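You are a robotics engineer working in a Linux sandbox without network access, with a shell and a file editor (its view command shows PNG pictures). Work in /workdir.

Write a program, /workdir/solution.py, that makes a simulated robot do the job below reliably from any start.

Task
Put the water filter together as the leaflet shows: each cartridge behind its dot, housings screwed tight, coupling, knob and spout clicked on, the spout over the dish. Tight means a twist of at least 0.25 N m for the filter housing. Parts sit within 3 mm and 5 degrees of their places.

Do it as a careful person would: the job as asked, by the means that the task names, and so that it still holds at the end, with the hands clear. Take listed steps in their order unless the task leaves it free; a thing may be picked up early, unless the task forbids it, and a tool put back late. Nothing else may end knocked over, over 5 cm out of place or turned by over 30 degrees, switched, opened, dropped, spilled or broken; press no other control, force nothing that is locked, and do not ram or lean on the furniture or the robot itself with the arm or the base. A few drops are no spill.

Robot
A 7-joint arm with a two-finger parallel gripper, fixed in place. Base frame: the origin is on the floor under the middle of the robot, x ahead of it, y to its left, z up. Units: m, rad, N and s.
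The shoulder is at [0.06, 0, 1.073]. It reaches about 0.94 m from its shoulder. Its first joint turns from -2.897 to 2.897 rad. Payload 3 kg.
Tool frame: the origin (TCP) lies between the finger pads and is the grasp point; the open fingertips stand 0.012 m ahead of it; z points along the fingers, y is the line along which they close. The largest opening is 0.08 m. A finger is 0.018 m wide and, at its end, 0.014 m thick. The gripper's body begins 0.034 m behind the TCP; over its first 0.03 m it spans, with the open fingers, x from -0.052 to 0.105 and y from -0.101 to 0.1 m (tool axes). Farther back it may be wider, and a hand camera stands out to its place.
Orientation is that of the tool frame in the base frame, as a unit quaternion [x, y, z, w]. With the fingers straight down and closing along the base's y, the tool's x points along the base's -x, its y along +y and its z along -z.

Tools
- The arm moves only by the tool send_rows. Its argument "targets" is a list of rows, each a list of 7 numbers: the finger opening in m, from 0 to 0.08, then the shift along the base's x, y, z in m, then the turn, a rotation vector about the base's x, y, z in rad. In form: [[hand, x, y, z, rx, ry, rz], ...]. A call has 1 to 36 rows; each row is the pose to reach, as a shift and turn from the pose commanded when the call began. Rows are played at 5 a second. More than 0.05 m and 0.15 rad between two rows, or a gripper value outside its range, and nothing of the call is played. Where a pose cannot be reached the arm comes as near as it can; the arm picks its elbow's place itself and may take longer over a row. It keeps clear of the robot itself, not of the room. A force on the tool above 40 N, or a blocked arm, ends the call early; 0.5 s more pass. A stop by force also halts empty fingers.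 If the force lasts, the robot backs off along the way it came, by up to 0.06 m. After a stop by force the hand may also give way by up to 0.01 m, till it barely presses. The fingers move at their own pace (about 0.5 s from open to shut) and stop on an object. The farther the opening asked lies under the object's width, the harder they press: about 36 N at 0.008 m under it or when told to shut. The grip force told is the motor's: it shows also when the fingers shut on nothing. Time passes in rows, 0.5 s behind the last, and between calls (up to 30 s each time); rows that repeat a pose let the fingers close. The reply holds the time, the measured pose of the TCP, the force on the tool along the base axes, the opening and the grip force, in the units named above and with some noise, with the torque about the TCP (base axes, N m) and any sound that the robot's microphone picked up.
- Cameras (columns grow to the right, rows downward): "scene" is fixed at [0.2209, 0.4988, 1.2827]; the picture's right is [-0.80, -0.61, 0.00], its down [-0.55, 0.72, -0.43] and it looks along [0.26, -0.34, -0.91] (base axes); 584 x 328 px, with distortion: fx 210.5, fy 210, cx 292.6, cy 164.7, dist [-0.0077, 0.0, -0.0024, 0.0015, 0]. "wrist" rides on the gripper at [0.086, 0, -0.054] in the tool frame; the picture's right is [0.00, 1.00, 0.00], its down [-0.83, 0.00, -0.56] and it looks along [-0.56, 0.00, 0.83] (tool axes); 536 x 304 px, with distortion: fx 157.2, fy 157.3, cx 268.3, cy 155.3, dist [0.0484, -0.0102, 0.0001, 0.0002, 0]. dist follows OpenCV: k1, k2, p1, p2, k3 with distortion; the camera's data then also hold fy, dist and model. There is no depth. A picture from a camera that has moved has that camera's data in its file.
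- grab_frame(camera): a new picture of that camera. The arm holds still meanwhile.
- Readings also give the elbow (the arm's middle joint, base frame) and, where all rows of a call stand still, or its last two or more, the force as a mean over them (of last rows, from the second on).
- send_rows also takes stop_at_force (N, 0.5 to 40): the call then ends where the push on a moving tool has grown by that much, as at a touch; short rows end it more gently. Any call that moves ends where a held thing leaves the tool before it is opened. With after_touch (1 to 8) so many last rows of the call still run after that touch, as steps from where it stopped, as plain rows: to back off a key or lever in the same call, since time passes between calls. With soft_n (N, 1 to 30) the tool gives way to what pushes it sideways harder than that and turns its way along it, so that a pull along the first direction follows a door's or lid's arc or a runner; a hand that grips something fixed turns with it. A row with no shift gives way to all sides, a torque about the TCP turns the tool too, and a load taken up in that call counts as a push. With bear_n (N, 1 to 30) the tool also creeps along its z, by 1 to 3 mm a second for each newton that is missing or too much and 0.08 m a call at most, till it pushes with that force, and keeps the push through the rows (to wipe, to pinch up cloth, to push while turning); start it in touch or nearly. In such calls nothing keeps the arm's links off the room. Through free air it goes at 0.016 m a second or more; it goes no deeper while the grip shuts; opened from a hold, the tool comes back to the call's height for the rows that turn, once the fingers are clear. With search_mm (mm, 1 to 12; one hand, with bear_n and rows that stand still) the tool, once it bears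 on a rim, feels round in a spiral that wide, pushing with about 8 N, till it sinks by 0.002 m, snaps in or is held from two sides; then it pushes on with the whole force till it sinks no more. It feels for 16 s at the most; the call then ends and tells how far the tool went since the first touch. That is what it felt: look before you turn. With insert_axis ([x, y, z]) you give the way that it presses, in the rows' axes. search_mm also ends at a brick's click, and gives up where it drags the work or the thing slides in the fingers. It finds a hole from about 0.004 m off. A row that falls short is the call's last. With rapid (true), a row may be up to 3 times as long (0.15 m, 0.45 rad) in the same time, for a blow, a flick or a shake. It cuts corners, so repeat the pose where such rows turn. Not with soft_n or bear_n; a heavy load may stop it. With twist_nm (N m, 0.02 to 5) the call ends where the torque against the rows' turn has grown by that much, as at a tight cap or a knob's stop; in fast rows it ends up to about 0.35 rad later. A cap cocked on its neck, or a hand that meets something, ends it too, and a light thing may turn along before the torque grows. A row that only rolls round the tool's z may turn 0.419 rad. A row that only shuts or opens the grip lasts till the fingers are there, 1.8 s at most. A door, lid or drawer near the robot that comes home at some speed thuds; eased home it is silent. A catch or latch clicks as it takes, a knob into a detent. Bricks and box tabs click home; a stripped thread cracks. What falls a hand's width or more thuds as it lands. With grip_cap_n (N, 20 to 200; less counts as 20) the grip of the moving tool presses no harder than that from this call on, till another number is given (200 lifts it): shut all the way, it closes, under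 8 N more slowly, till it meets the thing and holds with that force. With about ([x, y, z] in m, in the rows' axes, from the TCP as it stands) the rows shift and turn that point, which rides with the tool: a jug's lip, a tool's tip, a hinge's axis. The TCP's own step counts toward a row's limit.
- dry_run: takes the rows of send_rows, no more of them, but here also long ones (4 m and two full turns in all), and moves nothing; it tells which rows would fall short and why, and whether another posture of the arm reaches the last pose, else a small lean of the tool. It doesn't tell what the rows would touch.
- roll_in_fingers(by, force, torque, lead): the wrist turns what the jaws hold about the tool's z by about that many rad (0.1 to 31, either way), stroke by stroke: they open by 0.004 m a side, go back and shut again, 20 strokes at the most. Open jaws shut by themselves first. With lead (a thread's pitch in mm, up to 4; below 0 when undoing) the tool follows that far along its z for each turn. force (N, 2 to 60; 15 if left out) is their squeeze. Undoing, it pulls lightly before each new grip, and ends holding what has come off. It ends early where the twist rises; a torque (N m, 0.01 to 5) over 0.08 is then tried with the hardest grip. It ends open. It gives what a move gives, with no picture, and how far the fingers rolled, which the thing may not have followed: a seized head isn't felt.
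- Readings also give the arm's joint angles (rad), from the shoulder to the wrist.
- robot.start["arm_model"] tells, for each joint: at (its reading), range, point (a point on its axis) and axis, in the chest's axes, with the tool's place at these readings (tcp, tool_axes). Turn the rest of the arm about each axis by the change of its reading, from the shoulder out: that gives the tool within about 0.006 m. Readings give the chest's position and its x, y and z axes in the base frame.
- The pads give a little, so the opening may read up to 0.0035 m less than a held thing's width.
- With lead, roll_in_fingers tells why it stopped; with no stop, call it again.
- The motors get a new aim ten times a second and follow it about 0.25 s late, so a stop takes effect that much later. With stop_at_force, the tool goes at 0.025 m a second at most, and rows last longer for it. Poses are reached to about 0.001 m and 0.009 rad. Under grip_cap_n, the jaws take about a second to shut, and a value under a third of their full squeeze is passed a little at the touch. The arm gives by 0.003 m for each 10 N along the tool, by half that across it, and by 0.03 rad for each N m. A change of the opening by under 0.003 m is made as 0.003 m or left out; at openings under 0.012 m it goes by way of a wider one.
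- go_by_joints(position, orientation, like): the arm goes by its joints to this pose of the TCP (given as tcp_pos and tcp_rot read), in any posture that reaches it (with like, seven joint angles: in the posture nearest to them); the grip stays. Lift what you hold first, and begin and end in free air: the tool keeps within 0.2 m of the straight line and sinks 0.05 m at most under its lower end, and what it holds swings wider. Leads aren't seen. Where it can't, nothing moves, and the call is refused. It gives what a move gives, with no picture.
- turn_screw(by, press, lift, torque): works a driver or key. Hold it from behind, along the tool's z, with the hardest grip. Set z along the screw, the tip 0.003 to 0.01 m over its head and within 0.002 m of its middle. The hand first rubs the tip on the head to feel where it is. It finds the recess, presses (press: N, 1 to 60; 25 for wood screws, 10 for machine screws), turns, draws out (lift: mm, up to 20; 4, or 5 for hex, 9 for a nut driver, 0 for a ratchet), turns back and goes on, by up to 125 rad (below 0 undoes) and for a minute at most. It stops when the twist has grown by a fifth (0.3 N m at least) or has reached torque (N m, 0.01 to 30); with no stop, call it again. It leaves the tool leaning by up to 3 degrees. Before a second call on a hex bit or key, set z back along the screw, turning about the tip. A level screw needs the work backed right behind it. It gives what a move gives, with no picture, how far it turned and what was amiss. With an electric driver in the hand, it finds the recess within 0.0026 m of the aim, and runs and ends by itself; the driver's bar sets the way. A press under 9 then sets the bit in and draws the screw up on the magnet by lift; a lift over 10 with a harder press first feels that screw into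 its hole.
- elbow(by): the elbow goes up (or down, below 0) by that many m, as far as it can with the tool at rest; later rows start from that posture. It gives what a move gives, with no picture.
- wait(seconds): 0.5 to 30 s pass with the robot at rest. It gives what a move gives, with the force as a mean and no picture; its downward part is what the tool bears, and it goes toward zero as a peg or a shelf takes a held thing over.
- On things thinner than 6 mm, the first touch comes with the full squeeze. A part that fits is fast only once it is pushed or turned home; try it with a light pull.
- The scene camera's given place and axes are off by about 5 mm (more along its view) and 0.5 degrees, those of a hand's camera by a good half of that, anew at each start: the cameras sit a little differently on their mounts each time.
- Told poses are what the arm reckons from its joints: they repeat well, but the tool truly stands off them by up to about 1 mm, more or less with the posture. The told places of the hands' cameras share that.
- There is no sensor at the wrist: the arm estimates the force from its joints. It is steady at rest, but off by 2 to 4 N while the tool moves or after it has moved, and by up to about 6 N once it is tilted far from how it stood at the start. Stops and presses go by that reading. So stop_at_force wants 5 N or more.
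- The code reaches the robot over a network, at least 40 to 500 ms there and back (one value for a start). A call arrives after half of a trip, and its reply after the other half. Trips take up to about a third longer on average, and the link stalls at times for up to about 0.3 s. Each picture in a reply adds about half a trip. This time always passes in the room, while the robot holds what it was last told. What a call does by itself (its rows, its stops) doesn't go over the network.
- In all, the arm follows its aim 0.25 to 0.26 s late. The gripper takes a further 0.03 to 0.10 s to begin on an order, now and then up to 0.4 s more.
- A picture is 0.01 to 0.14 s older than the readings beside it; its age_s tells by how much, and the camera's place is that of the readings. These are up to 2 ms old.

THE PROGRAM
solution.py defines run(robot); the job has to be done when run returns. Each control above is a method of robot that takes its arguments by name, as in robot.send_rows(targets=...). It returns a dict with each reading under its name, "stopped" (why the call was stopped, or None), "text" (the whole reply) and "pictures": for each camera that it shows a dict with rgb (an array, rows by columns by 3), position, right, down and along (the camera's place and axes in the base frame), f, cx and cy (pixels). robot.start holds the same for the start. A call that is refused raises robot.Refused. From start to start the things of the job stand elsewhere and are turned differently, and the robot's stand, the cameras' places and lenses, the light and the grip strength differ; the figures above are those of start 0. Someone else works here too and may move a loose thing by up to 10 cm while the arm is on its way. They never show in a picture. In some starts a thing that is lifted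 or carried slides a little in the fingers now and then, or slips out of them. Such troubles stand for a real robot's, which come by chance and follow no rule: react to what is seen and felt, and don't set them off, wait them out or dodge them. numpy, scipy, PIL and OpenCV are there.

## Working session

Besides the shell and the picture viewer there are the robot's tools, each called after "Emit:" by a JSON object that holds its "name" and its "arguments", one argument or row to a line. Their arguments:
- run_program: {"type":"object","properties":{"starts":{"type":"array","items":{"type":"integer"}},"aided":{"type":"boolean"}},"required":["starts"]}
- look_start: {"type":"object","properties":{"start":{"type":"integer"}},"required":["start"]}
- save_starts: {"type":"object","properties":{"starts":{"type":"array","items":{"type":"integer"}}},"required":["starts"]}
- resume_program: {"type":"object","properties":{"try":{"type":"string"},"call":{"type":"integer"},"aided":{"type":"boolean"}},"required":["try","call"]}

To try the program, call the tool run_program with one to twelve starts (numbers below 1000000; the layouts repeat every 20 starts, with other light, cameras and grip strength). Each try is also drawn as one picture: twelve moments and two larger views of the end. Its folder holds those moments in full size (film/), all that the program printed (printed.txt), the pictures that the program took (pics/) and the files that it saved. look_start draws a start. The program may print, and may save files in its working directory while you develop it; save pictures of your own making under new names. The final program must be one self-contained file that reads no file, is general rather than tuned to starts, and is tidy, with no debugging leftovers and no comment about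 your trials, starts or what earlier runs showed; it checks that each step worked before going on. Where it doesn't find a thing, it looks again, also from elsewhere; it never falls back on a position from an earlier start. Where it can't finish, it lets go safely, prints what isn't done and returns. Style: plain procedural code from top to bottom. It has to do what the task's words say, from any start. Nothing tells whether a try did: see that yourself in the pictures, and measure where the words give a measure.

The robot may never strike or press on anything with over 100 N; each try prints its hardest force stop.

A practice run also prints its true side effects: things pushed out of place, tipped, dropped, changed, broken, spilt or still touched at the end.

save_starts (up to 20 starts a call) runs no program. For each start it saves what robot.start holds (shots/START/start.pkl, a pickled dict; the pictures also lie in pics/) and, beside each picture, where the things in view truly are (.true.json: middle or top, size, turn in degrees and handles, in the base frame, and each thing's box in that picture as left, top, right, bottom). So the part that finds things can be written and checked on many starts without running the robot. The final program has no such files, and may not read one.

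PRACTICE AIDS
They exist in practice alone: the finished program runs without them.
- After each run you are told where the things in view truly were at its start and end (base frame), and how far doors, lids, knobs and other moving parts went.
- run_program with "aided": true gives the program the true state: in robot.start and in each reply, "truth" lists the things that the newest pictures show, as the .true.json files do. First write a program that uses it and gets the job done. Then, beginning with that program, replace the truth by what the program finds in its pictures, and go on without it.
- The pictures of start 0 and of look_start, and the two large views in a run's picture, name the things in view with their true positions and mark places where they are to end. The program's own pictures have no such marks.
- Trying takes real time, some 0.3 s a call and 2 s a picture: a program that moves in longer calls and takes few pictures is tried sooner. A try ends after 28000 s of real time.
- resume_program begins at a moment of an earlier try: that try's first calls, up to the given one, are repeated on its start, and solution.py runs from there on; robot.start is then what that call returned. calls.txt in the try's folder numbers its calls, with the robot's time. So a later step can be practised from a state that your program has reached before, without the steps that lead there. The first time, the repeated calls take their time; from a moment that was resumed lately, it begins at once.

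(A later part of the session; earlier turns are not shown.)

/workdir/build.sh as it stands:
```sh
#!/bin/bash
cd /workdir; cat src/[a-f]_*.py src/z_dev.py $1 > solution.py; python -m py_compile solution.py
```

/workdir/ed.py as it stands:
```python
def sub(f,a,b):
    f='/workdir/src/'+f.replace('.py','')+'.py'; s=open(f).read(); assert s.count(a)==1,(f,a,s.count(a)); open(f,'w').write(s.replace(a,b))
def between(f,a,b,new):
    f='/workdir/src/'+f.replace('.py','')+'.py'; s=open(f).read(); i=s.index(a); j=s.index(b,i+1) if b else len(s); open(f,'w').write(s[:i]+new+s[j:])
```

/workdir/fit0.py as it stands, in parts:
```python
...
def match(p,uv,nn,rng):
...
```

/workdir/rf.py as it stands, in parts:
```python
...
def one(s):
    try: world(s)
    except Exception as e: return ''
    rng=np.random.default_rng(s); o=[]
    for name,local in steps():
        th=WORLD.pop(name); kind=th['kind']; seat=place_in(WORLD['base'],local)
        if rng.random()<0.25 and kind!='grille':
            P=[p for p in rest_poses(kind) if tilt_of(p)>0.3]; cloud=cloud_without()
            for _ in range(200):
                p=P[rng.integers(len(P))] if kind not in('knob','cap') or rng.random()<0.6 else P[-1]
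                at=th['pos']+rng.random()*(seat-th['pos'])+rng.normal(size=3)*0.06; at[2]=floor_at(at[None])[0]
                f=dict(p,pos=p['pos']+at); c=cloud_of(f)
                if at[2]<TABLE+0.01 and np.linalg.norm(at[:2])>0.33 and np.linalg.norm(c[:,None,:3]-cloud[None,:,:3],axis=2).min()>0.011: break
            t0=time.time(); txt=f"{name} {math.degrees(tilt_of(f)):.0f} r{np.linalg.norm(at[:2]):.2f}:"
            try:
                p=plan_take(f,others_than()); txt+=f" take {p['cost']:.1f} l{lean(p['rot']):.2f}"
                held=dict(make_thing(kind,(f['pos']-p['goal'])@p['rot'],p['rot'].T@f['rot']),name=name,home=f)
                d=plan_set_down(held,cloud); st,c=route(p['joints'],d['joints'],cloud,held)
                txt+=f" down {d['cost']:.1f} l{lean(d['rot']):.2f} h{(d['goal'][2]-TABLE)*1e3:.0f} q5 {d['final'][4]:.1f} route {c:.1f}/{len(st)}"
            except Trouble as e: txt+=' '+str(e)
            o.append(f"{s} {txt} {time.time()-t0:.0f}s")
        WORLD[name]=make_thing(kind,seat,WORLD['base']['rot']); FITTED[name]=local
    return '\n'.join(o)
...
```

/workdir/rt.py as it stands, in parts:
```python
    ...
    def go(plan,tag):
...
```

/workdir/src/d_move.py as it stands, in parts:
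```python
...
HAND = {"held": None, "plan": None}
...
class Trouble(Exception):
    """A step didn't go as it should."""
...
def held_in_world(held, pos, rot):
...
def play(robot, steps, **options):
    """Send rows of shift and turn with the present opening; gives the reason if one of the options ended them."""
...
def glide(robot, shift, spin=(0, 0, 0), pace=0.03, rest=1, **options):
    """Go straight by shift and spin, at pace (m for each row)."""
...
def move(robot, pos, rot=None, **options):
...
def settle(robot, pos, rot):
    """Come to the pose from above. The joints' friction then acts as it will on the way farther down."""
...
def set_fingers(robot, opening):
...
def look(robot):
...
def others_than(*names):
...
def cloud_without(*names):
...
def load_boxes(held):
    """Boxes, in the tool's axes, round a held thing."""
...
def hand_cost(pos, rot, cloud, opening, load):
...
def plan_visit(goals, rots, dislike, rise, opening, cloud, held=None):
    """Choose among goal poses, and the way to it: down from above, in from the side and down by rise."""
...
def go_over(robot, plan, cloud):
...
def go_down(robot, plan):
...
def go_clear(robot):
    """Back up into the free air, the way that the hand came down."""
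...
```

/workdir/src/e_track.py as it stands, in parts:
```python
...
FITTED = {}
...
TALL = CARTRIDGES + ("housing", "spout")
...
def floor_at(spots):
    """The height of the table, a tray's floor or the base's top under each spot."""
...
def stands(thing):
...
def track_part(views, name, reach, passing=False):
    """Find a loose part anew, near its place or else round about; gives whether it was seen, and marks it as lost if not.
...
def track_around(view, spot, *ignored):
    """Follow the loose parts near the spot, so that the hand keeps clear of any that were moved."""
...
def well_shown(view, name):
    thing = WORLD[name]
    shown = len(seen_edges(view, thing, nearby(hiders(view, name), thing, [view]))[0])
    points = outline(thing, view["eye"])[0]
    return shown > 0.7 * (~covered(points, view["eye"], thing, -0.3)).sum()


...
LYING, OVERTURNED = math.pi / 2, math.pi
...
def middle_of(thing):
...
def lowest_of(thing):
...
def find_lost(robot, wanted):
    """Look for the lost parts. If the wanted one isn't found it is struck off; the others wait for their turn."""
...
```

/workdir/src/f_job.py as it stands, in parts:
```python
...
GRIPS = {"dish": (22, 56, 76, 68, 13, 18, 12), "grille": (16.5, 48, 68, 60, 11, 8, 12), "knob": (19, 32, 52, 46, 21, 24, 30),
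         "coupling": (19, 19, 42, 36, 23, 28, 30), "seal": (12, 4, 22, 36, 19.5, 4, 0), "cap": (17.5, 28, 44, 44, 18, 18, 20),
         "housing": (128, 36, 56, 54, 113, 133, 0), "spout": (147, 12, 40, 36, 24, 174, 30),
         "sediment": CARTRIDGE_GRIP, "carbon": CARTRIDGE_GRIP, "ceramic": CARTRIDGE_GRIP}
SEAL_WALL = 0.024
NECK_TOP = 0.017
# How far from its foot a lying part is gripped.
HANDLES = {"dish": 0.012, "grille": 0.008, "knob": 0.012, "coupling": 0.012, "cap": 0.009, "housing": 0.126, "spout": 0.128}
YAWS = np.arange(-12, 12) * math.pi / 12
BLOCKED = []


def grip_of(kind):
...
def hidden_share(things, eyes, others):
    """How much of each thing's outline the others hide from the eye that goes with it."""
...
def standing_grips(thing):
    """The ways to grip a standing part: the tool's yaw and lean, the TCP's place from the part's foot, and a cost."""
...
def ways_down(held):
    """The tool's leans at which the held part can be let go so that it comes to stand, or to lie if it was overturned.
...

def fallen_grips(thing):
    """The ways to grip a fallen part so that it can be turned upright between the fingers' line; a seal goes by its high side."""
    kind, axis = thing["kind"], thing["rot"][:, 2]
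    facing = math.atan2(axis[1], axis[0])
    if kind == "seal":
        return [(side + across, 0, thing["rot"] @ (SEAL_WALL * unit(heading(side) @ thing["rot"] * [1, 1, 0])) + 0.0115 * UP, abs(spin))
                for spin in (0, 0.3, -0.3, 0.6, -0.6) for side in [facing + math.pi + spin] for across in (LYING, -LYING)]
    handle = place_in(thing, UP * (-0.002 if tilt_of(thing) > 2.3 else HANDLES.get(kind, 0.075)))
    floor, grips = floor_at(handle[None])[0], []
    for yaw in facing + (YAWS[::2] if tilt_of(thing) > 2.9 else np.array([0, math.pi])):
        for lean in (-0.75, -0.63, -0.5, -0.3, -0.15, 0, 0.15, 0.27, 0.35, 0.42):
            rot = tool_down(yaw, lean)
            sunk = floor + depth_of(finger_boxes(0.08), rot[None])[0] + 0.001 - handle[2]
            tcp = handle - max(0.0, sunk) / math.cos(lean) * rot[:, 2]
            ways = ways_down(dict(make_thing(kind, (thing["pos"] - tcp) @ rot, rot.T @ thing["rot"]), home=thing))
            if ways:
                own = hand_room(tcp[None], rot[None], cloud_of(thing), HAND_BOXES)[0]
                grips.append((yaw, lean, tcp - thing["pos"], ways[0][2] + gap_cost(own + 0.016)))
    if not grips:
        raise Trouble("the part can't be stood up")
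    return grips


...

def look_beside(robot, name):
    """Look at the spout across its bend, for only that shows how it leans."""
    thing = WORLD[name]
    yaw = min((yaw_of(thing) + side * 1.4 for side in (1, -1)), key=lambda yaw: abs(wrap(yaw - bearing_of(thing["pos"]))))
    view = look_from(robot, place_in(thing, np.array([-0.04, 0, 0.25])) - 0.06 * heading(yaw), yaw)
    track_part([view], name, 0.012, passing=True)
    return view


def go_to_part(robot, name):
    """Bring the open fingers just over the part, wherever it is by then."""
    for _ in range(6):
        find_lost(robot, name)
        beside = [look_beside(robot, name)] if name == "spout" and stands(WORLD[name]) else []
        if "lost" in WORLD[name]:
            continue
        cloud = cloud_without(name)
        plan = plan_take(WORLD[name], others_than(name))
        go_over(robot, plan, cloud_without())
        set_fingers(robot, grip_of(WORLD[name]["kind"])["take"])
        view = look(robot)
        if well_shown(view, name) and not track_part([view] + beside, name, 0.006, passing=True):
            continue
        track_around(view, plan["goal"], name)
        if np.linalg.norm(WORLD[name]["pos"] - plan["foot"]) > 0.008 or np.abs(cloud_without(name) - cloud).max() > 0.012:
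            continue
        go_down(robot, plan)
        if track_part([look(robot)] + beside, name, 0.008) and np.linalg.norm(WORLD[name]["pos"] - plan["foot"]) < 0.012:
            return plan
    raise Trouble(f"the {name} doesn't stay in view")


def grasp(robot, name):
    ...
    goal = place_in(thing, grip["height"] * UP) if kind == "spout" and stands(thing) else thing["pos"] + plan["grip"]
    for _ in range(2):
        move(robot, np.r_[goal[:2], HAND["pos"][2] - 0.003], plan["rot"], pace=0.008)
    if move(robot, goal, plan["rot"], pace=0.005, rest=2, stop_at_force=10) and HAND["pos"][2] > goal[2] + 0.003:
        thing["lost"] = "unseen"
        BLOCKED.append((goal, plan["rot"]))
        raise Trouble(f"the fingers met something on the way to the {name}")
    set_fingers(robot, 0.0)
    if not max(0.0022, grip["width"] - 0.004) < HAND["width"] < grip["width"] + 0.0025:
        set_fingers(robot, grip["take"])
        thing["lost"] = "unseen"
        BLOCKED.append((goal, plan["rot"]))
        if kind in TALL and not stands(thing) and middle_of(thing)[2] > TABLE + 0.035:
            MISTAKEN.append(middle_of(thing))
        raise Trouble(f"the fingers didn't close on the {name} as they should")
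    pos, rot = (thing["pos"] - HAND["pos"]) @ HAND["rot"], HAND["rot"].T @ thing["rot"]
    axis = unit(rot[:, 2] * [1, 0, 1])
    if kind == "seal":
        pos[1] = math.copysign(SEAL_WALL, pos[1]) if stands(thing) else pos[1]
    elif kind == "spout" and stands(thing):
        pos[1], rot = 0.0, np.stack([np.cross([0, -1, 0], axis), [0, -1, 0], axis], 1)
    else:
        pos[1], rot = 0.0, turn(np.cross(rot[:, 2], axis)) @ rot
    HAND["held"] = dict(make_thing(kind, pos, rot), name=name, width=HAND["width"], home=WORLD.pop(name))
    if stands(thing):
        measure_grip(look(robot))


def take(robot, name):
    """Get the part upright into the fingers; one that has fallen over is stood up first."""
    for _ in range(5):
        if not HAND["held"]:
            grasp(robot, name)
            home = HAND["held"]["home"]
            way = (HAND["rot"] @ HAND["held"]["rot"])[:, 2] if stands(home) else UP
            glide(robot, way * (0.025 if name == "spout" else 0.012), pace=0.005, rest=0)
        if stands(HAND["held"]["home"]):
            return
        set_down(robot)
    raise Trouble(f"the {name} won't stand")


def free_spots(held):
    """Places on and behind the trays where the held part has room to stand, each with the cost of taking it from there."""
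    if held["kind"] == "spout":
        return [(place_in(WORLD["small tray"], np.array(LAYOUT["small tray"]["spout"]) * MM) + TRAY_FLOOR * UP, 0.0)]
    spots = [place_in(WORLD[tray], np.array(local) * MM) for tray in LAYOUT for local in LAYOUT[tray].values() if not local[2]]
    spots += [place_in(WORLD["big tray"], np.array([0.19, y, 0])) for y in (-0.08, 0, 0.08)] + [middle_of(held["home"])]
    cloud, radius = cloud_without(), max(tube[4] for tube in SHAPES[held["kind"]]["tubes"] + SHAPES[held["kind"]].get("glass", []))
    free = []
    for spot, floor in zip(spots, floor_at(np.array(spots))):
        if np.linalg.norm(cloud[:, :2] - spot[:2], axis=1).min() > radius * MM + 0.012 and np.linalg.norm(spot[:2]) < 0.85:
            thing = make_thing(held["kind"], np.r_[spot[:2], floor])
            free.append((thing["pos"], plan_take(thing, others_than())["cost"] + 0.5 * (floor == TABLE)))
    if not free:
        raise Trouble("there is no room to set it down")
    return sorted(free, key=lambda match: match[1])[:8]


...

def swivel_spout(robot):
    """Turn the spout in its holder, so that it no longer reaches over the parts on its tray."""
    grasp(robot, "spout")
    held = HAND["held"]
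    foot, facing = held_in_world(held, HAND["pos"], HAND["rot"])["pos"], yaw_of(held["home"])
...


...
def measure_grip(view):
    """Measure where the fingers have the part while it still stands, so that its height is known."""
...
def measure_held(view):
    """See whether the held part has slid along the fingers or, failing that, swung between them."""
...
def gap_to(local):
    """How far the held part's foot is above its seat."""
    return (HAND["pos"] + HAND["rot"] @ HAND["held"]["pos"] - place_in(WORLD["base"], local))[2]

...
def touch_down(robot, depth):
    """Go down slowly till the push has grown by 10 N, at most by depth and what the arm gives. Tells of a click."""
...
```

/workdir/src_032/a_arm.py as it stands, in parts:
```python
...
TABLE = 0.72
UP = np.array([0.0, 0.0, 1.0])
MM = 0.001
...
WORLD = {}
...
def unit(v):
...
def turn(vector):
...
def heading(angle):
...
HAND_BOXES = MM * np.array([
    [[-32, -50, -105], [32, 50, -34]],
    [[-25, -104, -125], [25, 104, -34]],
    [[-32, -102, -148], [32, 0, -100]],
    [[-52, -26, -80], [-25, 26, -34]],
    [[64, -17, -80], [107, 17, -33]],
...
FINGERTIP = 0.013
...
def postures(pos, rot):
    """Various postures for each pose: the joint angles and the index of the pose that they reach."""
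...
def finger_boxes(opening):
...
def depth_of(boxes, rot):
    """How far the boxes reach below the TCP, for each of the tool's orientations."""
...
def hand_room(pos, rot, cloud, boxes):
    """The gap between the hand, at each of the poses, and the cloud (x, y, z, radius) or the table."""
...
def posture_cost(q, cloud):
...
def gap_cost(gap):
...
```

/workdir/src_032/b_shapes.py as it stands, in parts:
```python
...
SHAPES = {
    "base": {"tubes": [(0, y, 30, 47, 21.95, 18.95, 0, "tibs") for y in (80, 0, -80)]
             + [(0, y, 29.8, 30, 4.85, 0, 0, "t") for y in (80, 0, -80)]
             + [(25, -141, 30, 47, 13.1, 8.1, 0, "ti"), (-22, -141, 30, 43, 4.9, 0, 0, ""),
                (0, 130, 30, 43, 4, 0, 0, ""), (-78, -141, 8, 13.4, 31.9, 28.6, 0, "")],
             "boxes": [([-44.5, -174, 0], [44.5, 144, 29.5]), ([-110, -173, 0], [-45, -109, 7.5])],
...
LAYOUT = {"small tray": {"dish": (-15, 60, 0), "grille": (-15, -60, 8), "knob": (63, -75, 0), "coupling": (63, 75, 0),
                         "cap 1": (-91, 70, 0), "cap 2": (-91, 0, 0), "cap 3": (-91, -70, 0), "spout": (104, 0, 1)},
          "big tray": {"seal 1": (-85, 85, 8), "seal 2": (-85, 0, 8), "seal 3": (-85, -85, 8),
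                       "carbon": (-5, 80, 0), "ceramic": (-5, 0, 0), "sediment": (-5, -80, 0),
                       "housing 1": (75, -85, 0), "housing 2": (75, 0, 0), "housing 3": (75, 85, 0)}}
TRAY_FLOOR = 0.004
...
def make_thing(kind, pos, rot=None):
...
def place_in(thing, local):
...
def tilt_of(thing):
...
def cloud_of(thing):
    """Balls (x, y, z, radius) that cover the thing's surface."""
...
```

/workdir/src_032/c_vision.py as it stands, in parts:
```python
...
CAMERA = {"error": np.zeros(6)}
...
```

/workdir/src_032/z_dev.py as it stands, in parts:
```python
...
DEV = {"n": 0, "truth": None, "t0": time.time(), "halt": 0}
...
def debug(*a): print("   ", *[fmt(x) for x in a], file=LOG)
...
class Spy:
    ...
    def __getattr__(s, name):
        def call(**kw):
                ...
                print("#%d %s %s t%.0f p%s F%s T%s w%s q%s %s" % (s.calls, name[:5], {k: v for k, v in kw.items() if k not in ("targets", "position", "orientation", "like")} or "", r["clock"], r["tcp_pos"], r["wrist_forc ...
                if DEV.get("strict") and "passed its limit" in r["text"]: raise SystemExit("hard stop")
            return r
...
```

```bash
cd /workdir && cat > t.py <<'EOF'
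from ed import *
sub('f_job','''# How far from its foot a lying part is gripped.
HANDLES = {"dish": 0.012, "grille": 0.008, "knob": 0.012, "coupling": 0.012, "cap": 0.009, "housing": 0.126, "spout": 0.128}
''','''# Where a lying part can be gripped, the best first (mm): how far from its foot, and its width there.
CARTRIDGE_HANDLES = [(75, 36), (61, 36), (47, 36)]
HANDLES = {"dish": [(12, 56)], "grille": [(8, 48)], "knob": [(12, 32)], "coupling": [(12, 19)], "cap": [(9, 28)], "seal": [(2, 4)],
           "housing": [(126, 36), (92, 53), (65, 53)], "spout": [(128, 12), (105, 12), (80, 12)],
           "sediment": CARTRIDGE_HANDLES, "carbon": CARTRIDGE_HANDLES, "ceramic": CARTRIDGE_HANDLES}
# From this cost on, the hand comes too near to something.
CRAMPED = 6
''')
between('f_job','def fallen_grips(','def look_beside(','''def fallen_grips(thing, along):
    """The ways to grip a fallen part so that it can be turned upright between the fingers' line; a seal goes by its high side."""
    kind, axis = thing["kind"], thing["rot"][:, 2]
    facing = math.atan2(axis[1], axis[0])
    if kind == "seal":
        return [(side + across, 0, thing["rot"] @ (SEAL_WALL * unit(heading(side) @ thing["rot"] * [1, 1, 0])) + 0.0115 * UP, abs(spin))
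                for spin in (0, 0.3, -0.3, 0.6, -0.6, 1, -1) for side in [facing + math.pi + spin] for across in (LYING, -LYING)]
    handle = place_in(thing, UP * (-0.002 if tilt_of(thing) > 2.3 else along))
    floor, grips = floor_at(handle[None])[0], []
    for yaw in facing + (YAWS[::2] if tilt_of(thing) > 2.9 else np.array([0, math.pi])):
        for lean in (-0.75, -0.63, -0.5, -0.3, -0.15, 0, 0.15, 0.27, 0.35, 0.42):
            rot = tool_down(yaw, lean)
            sunk = max(0.0, floor + depth_of(finger_boxes(0.08), rot[None])[0] + 0.001 - handle[2]) / math.cos(lean)
            for back in (sunk, 0.008) if sunk < 0.004 else (sunk,):
                tcp = handle - back * rot[:, 2]
                ways = ways_down(dict(make_thing(kind, (thing["pos"] - tcp) @ rot, rot.T @ thing["rot"]), home=thing))
                if ways:
                    own = hand_room(tcp[None], rot[None], cloud_of(thing), HAND_BOXES)[0]
                    blind = kind == "spout" and lean > 0
                    grips.append((yaw, lean, tcp - thing["pos"], ways[0][2] + gap_cost(own + 0.016) + (back > sunk) + 4 * blind))
    return grips


def plan_grips(thing, others, choices, opening):
    """The best of the ways to grip a part; the plan's grip is the TCP's place from the part's foot."""
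    grip = grip_of(thing["kind"])
    rots = np.array([tool_down(yaw, lean) for yaw, lean, _, _ in choices])
    grips = np.array([choice[2] for choice in choices])
    goals = thing["pos"] + grips
    rise = max(0.03, grip["top"] + 0.022 - grip["height"]) if stands(thing) else 0.05
    eyes = goals + rise * UP + rots @ CAMERA["at"]
    near = [other for other in others if other["kind"] in GRIPS and np.linalg.norm((other["pos"] - thing["pos"])[:2]) < 0.14]
    dislike = np.array([choice[3] for choice in choices]) + 3 * hidden_share([thing] * len(eyes), eyes, near)
    failed = sum(((np.linalg.norm(goals - pos, axis=1) < 0.011) & (np.abs(rots[:, :, 1] @ rot[:, 1]) > 0.9) for pos, rot in BLOCKED), 0)
    plan = plan_visit(goals, rots, dislike + 4 * failed, rise, opening, np.vstack([cloud_of(other) for other in others]))
    return dict(plan, grip=grips[plan["choice"]], foot=thing["pos"], opening=opening, tight=plan["cost"] - dislike[plan["choice"]])


def plan_take(thing, others):
    """The best way to take a part. Where room is short, other handles and a narrower opening are tried."""
    grip, plans = grip_of(thing["kind"]), []
    handles = [(0.0, grip["width"])] if stands(thing) else np.array(HANDLES[thing["kind"]]) * MM
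    for spare in (grip["take"] - grip["width"], 0.009):
        for along, width in handles:
            choices = standing_grips(thing) if stands(thing) else fallen_grips(thing, along)
            if choices and not any(plan["tight"] < CRAMPED - 1 for plan in plans):
                plans.append(dict(plan_grips(thing, others, choices, width + spare), width=width))
    if not plans:
        raise Trouble("the part can't be stood up")
    return min(plans, key=lambda plan: plan["cost"])


def drag_out(robot, name):
    """Draw or roll a part that lies too close to something into the open, with the shut fingertips on top of it."""
    thing, cloud = WORLD[name], cloud_without(name)
    balls, axis = cloud_of(thing), thing["rot"][:, 2]
    top = place_in(thing, UP * grip_of(thing["kind"])["top"] * 0.45) if tilt_of(thing) > 1 else middle_of(thing)
    top[2] = (balls[:, 2] + balls[:, 3])[np.linalg.norm((balls[:, :3] - top)[:, :2], axis=1) < 0.04].max()
    walls = cloud[(cloud[:, 2] > lowest_of(thing) + 0.003) & (cloud[:, 2] < top[2] + 0.03)]
    yaws = math.atan2(axis[1], axis[0]) + (YAWS[::6] if abs(axis[2]) < 0.5 else YAWS[::2])
    gaps = np.array([[np.linalg.norm(balls[:, None, :2] + far * heading(yaw)[:2] - walls[:, :2], axis=2).min()
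                      for far in (0.008, 0.016, 0.024)] for yaw in yaws])
    choices = [(yaw, spin, 300 * (0.04 - min(0.04, gap[0] + gap[2], 3 * gap[1]))) for yaw, gap in zip(yaws, gaps) for spin in (LYING, -LYING)]
    plan = plan_visit(np.array([top + FINGERTIP * UP - 0.006 * heading(yaw) for yaw, _, _ in choices]),
                      np.array([tool_down(yaw + spin) for yaw, spin, _ in choices]), np.array([cost for _, _, cost in choices]), 0.03, 0.0, cloud)
    debug("DRAG", name, top, round(choices[plan["choice"]][0], 2), np.round(gaps * 1e3))
    go_over(robot, plan, cloud_without())
    set_fingers(robot, 0.0)
    go_down(robot, plan)
    thing["lost"] = "unseen"
    if glide(robot, -0.036 * UP, pace=0.003, rest=2, stop_at_force=6):
        way = heading(choices[plan["choice"]][0])
        glide(robot, 0.036 * way, pace=0.002, rest=3, stop_at_force=20)
        thing["pos"] = thing["pos"] + 0.022 * way
    glide(robot, 0.006 * UP, pace=0.001)


def make_way(robot, name):
    """Make room for the hand at a part: set aside the tall neighbour that is most in the way, or else drag the part out."""
    thing = WORLD[name]
    tall = [other for other in WORLD if other not in (name, *FITTED) and WORLD[other]["kind"] in TALL and stands(WORLD[other])
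            and np.linalg.norm((middle_of(WORLD[other]) - middle_of(thing))[:2]) < 0.17]
    if tall and plan_take(thing, others_than(name, *tall))["tight"] < CRAMPED:
        worst = max(tall, key=lambda other: plan_take(thing, others_than(name, *set(tall) - {other}))["cost"])
        debug("SET ASIDE", worst)
        if worst == "spout":
            swivel_spout(robot)
        else:
            grasp(robot, worst, False)
            set_down(robot, middle_of(thing))
    elif not (stands(thing) and thing["kind"] in TALL):
        drag_out(robot, name)


''')
between('f_job','def go_to_part(','    thing = WORLD[name]\n    kind, grip = thing["kind"], grip_of(thing["kind"])\n    goal','''def go_to_part(robot, name, may_clear):
    """Bring the open fingers just over the part, wherever it is by then."""
    for attempt in range(9):
        find_lost(robot, name)
        beside = [look_beside(robot, name)] if name == "spout" and stands(WORLD[name]) else []
        if "lost" in WORLD[name]:
            continue
        cloud = cloud_without(name)
        plan = plan_take(WORLD[name], others_than(name))
        if plan["tight"] > CRAMPED and may_clear and attempt < 4 and not in_place(name):
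            debug("CRAMPED", plan["tight"])
            make_way(robot, name)
            continue
        go_over(robot, plan, cloud_without())
        set_fingers(robot, plan["opening"])
        view = look(robot)
        if well_shown(view, name) and not track_part([view] + beside, name, 0.006, passing=True):
            continue
        track_around(view, plan["goal"], name)
        if np.linalg.norm(WORLD[name]["pos"] - plan["foot"]) > 0.008 or np.abs(cloud_without(name) - cloud).max() > 0.012:
            continue
        go_down(robot, plan)
        if track_part([look(robot)] + beside, name, 0.008) and np.linalg.norm(WORLD[name]["pos"] - plan["foot"]) < 0.012:
            return plan
    raise Trouble(f"the {name} doesn't stay in view")


def grasp(robot, name, may_clear=True):
    plan = go_to_part(robot, name, may_clear)
''')
sub('f_job',''' and not in_place(name):''',''':''')
sub('f_job','''    if not max(0.0022, grip["width"] - 0.004) < HAND["width"] < grip["width"] + 0.0025:
        set_fingers(robot, grip["take"])''','''    if not max(0.0022, plan["width"] - 0.004) < HAND["width"] < plan["width"] + 0.0025:
        set_fingers(robot, plan["opening"])''')
sub('f_job','''    if stands(thing):
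        measure_grip(look(robot))
''','''    if stands(thing):
        measure_grip(look(robot))


def lift(robot):
    """Draw the part that was just gripped off its place."""
    held = HAND["held"]
    way = (HAND["rot"] @ held["rot"])[:, 2] if stands(held["home"]) else UP
    glide(robot, way * (0.025 if held["kind"] == "spout" else 0.012), pace=0.005, rest=0)
''')
sub('f_job','''            home = HAND["held"]["home"]
            way = (HAND["rot"] @ HAND["held"]["rot"])[:, 2] if stands(home) else UP
            glide(robot, way * (0.025 if name == "spout" else 0.012), pace=0.005, rest=0)
''','''            lift(robot)
''')
sub('f_job','''            grasp(robot, worst, False)
''','''            grasp(robot, worst, False)
            lift(robot)
''')
between('f_job','def free_spots(','def swivel_spout(','''def free_spots(held, shunned):
    """Places on and behind the trays where the held part has room to stand, each with the cost of taking it from there."""
    if held["kind"] == "spout":
        return [(place_in(WORLD["small tray"], np.array(LAYOUT["small tray"]["spout"]) * MM) + TRAY_FLOOR * UP, 0.0)]
    spots = [place_in(WORLD[tray], np.array(local) * MM) for tray in LAYOUT for local in LAYOUT[tray].values() if not local[2]]
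    spots += [place_in(WORLD["big tray"], np.array([x, y, 0])) for x, y in SPARE_SPOTS] + [middle_of(held["home"])]
    cloud, radius = cloud_without(), max(tube[4] for tube in SHAPES[held["kind"]]["tubes"] + SHAPES[held["kind"]].get("glass", []))
    free = []
    for spot, floor in zip(spots, floor_at(np.array(spots))):
        if np.linalg.norm(cloud[:, :2] - spot[:2], axis=1).min() > radius * MM + 0.012 and np.linalg.norm(spot[:2]) < 0.85:
            thing = make_thing(held["kind"], np.r_[spot[:2], floor])
            near = 0.0 if shunned is None else 200 * max(0.0, 0.18 - np.linalg.norm((spot - shunned)[:2]))
            free.append((thing["pos"], plan_take(thing, others_than())["cost"] + 0.5 * (floor == TABLE) + near))
    if not free:
        raise Trouble("there is no room to set it down")
    return sorted(free, key=lambda match: match[1])[:8]


def way_out(held, rots):
    """How far the fingers have to go back before they rise: a spout that was stood up reaches over one of them."""
    return -0.08 * unit(rots[..., 2] * [1, 1, 0]) * (held["kind"] == "spout" and abs(held["rot"][1, 0]) > 0.5)


def plan_set_down(held, cloud, shunned):
    choices = []
    for spot, cost in free_spots(held, shunned):
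        for lean, height, more in ways_down(held):
            for rot in (tool_down(yaw, lean) for yaw in YAWS):
                choices.append(((spot - rot @ held["pos"]) * [1, 1, 0] + (spot[2] + height) * UP, rot, cost + more))
    if not choices:
        raise Trouble("it can't be set down as it is held")
    goals, rots, dislike = (np.array(column) for column in zip(*choices))
    opening = min(0.08, held["width"] + 0.02)
    if held["kind"] == "spout":
        backs, costs = goals + way_out(held, rots), np.full(len(goals), 30.0)
        q, index = postures(backs, rots)
        np.minimum.at(costs, index, posture_cost(q, cloud))
        balls = cloud_of(held)[:, :3]
        gaps = [np.linalg.norm((goal + balls[-30:] @ rot.T)[:, None] - cloud[:, :3], axis=2).min() for goal, rot in zip(goals, rots)]
        dislike += costs + hand_cost(backs, rots, cloud, opening, load_boxes(None)) + gap_cost(np.array(gaps) - 0.012)
    return plan_visit(goals, rots, dislike, 0.05, opening, cloud, held)


def set_down(robot, shunned=None):
    """Stand the held part up in a free place, or the spout in its holder, and let go."""
    held = HAND["held"]
    kind, cloud = held["kind"], cloud_without()
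    go_clear(robot)
    if kind in TALL:
        measure_held(look(robot))
    plan = plan_set_down(held, cloud, shunned)
    debug("SET DOWN", plan["goal"], round(plan["rot"][2, 2], 2))
    foot = plan["goal"] + plan["rot"] @ held["pos"]
    go_over(robot, plan, cloud)
    go_down(robot, plan)
    if kind not in TALL:
        move(robot, plan["goal"], plan["rot"], pace=0.004, rest=2, stop_at_force=10)
    for attempt in range(3 if kind in TALL else 0):
        for _ in range(2):
            measure_held(look(robot))
            rot = turn(np.cross((HAND["rot"] @ held["rot"])[:, 2], UP)) @ HAND["rot"]
            settle(robot, foot + 0.022 * UP - rot @ held["pos"], rot)
        touch_down(robot, 0.022)
        if kind == "spout" and foot_height() > foot[2] + 0.008:
            play(robot, np.zeros((30, 6)), bear_n=8, search_mm=6 + 3 * attempt, insert_axis=[0, 0, -1])
        if kind != "spout" or foot_height() < foot[2] + 0.008:
            break
        glide(robot, UP * 0.01, pace=0.003)
    debug("letting go", np.round((HAND["pos"] + HAND["rot"] @ held["pos"] - foot) * 1e3, 1))
    let_go(robot)


def foot_height():
    return held_in_world(HAND["held"], HAND["pos"], HAND["rot"])["pos"][2]


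def let_go(robot):
    """Open the fingers and draw them away; the part has to be looked for again."""
    held, HAND["held"] = HAND["held"], None
    WORLD[held["name"]] = dict(held_in_world(held, HAND["pos"], HAND["rot"]), lost="unseen")
    set_fingers(robot, HAND["width"] + 0.0045)
    set_fingers(robot, held["width"] + 0.02)
    if way_out(held, HAND["rot"]).any():
        HAND["plan"] = None
        glide(robot, way_out(held, HAND["rot"]), pace=0.006)
    go_clear(robot)


''')
sub('f_job','''BLOCKED = []
''','''SPARE_SPOTS = [(0.19, -0.08), (0.19, 0), (0.19, 0.08), (0.08, 0.19), (0, 0.19)]
BLOCKED = []
''')
sub('f_job','''    return (HAND["pos"] + HAND["rot"] @ HAND["held"]["pos"] - place_in(WORLD["base"], local))[2]''','''    return foot_height() - place_in(WORLD["base"], local)[2]''')
sub('f_job','''    grasp(robot, "spout")
''','''    grasp(robot, "spout", False)
''')
s=open('rf.py').read().replace("name=name,home=f)","name=name,home=f,width=p['width'])").replace("plan_set_down(held,cloud)","plan_set_down(held,cloud,None)").replace("take {p['cost']:.1f}","take {p['cost']:.1f}/{p['tight']:.1f} o{p['opening']*1e3:.0f}"); open('rf.py','w').write(s)
EOF
python t.py && ./build.sh; python rf.py 0 2 4 6 8 9 12 14 2>&1 | cut -c1-150
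```

```text
0 coupling 90 r0.41: take 9.6/7.1 o28 l0.27 down 3.5 l-0.90 h29 q5 -0.2 route 0.0/2 11s
0 seal 1 29 r0.65: take 0.5/0.2 o22 l-0.00 down 0.5 l-0.00 h35 q5 0.0 route 0.0/1 3s
0 ceramic 90 r0.43: take 1.5/0.3 o56 l-0.00 down 4.9 l-1.57 h72 q5 -0.1 route 0.0/1 5s
2 seal 3 29 r0.50: take 0.3/0.0 o22 l-0.00 down 0.4 l-0.00 h39 q5 -0.0 route 0.0/1 3s
2 cap 1 90 r0.41: take 3.8/1.4 o44 l0.35 down 3.2 l-0.80 h23 q5 -0.2 route 0.0/1 8s
4 sediment 90 r0.58: take 2.2/0.4 o56 l0.27 down 1.3 l-1.30 h74 q5 0.2 route 0.0/2 4s
4 carbon 90 r0.51: take 2.1/0.9 o56 l-0.00 down 5.0 l-1.57 h72 q5 0.0 route 0.0/2 4s
4 cap 3 90 r0.41: take 5.4/3.7 o44 l-0.75 down 2.7 l0.40 h24 q5 0.0 route 0.1/2 12s
4 housing 2 90 r0.73: take 0.8/0.1 o56 l0.42 down 1.0 l-1.15 h130 q5 -0.0 route 0.0/2 4s
6 ceramic 90 r0.58: take 43.3/42.0 o45 l-0.75 down 0.7 l0.82 h77 q5 0.0 route 0.0/2 11s
8 carbon 90 r0.49: take 1.2/0.0 o56 l-0.00 down 5.7 l-1.57 h72 q5 0.5 route 0.0/2 5s
9 carbon 90 r0.69: take 14.5/12.8 o45 l0.42 down 1.2 l-1.15 h75 q5 0.2 route 0.0/2 11s
9 housing 3 90 r0.93: the place is out of reach 0s
9 spout 90 r0.70: take 4.3/3.8 o40 l-0.63 down 0.6 l0.94 h141 q5 0.2 route 3.0/3 1s
12 coupling 90 r0.75: take 30.3/24.8 o42 l-0.15 down 10.9 l-1.30 h54 q5 0.1 route 0.0/3 3s
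12 cap 1 180 r0.56: take 7.6/0.0 o44 l0.35 down 8.9 l-1.00 h34 q5 -0.5 route 0.0/3 7s
12 housing 2 90 r0.75: take 32.7/30.5 o73 l-0.00 down 7.4 l-1.57 h69 q5 0.4 route 0.0/2 13s
14 cap 2 180 r0.52: take 13.3/5.9 o37 l0.42 down 7.2 l-0.90 h29 q5 -0.2 route 0.0/3 9s
```

```bash
cd /workdir && python - <<'EOF'
from ed import *
sub('z_dev','''                if DEV.get("strict") and "passed its limit" in r["text"]: raise SystemExit("hard stop")''','''                if r["clock"] > DEV.get("cap", 2500): raise SystemExit("time cap")''')
EOF
./build.sh
```

```text
(no output)
```

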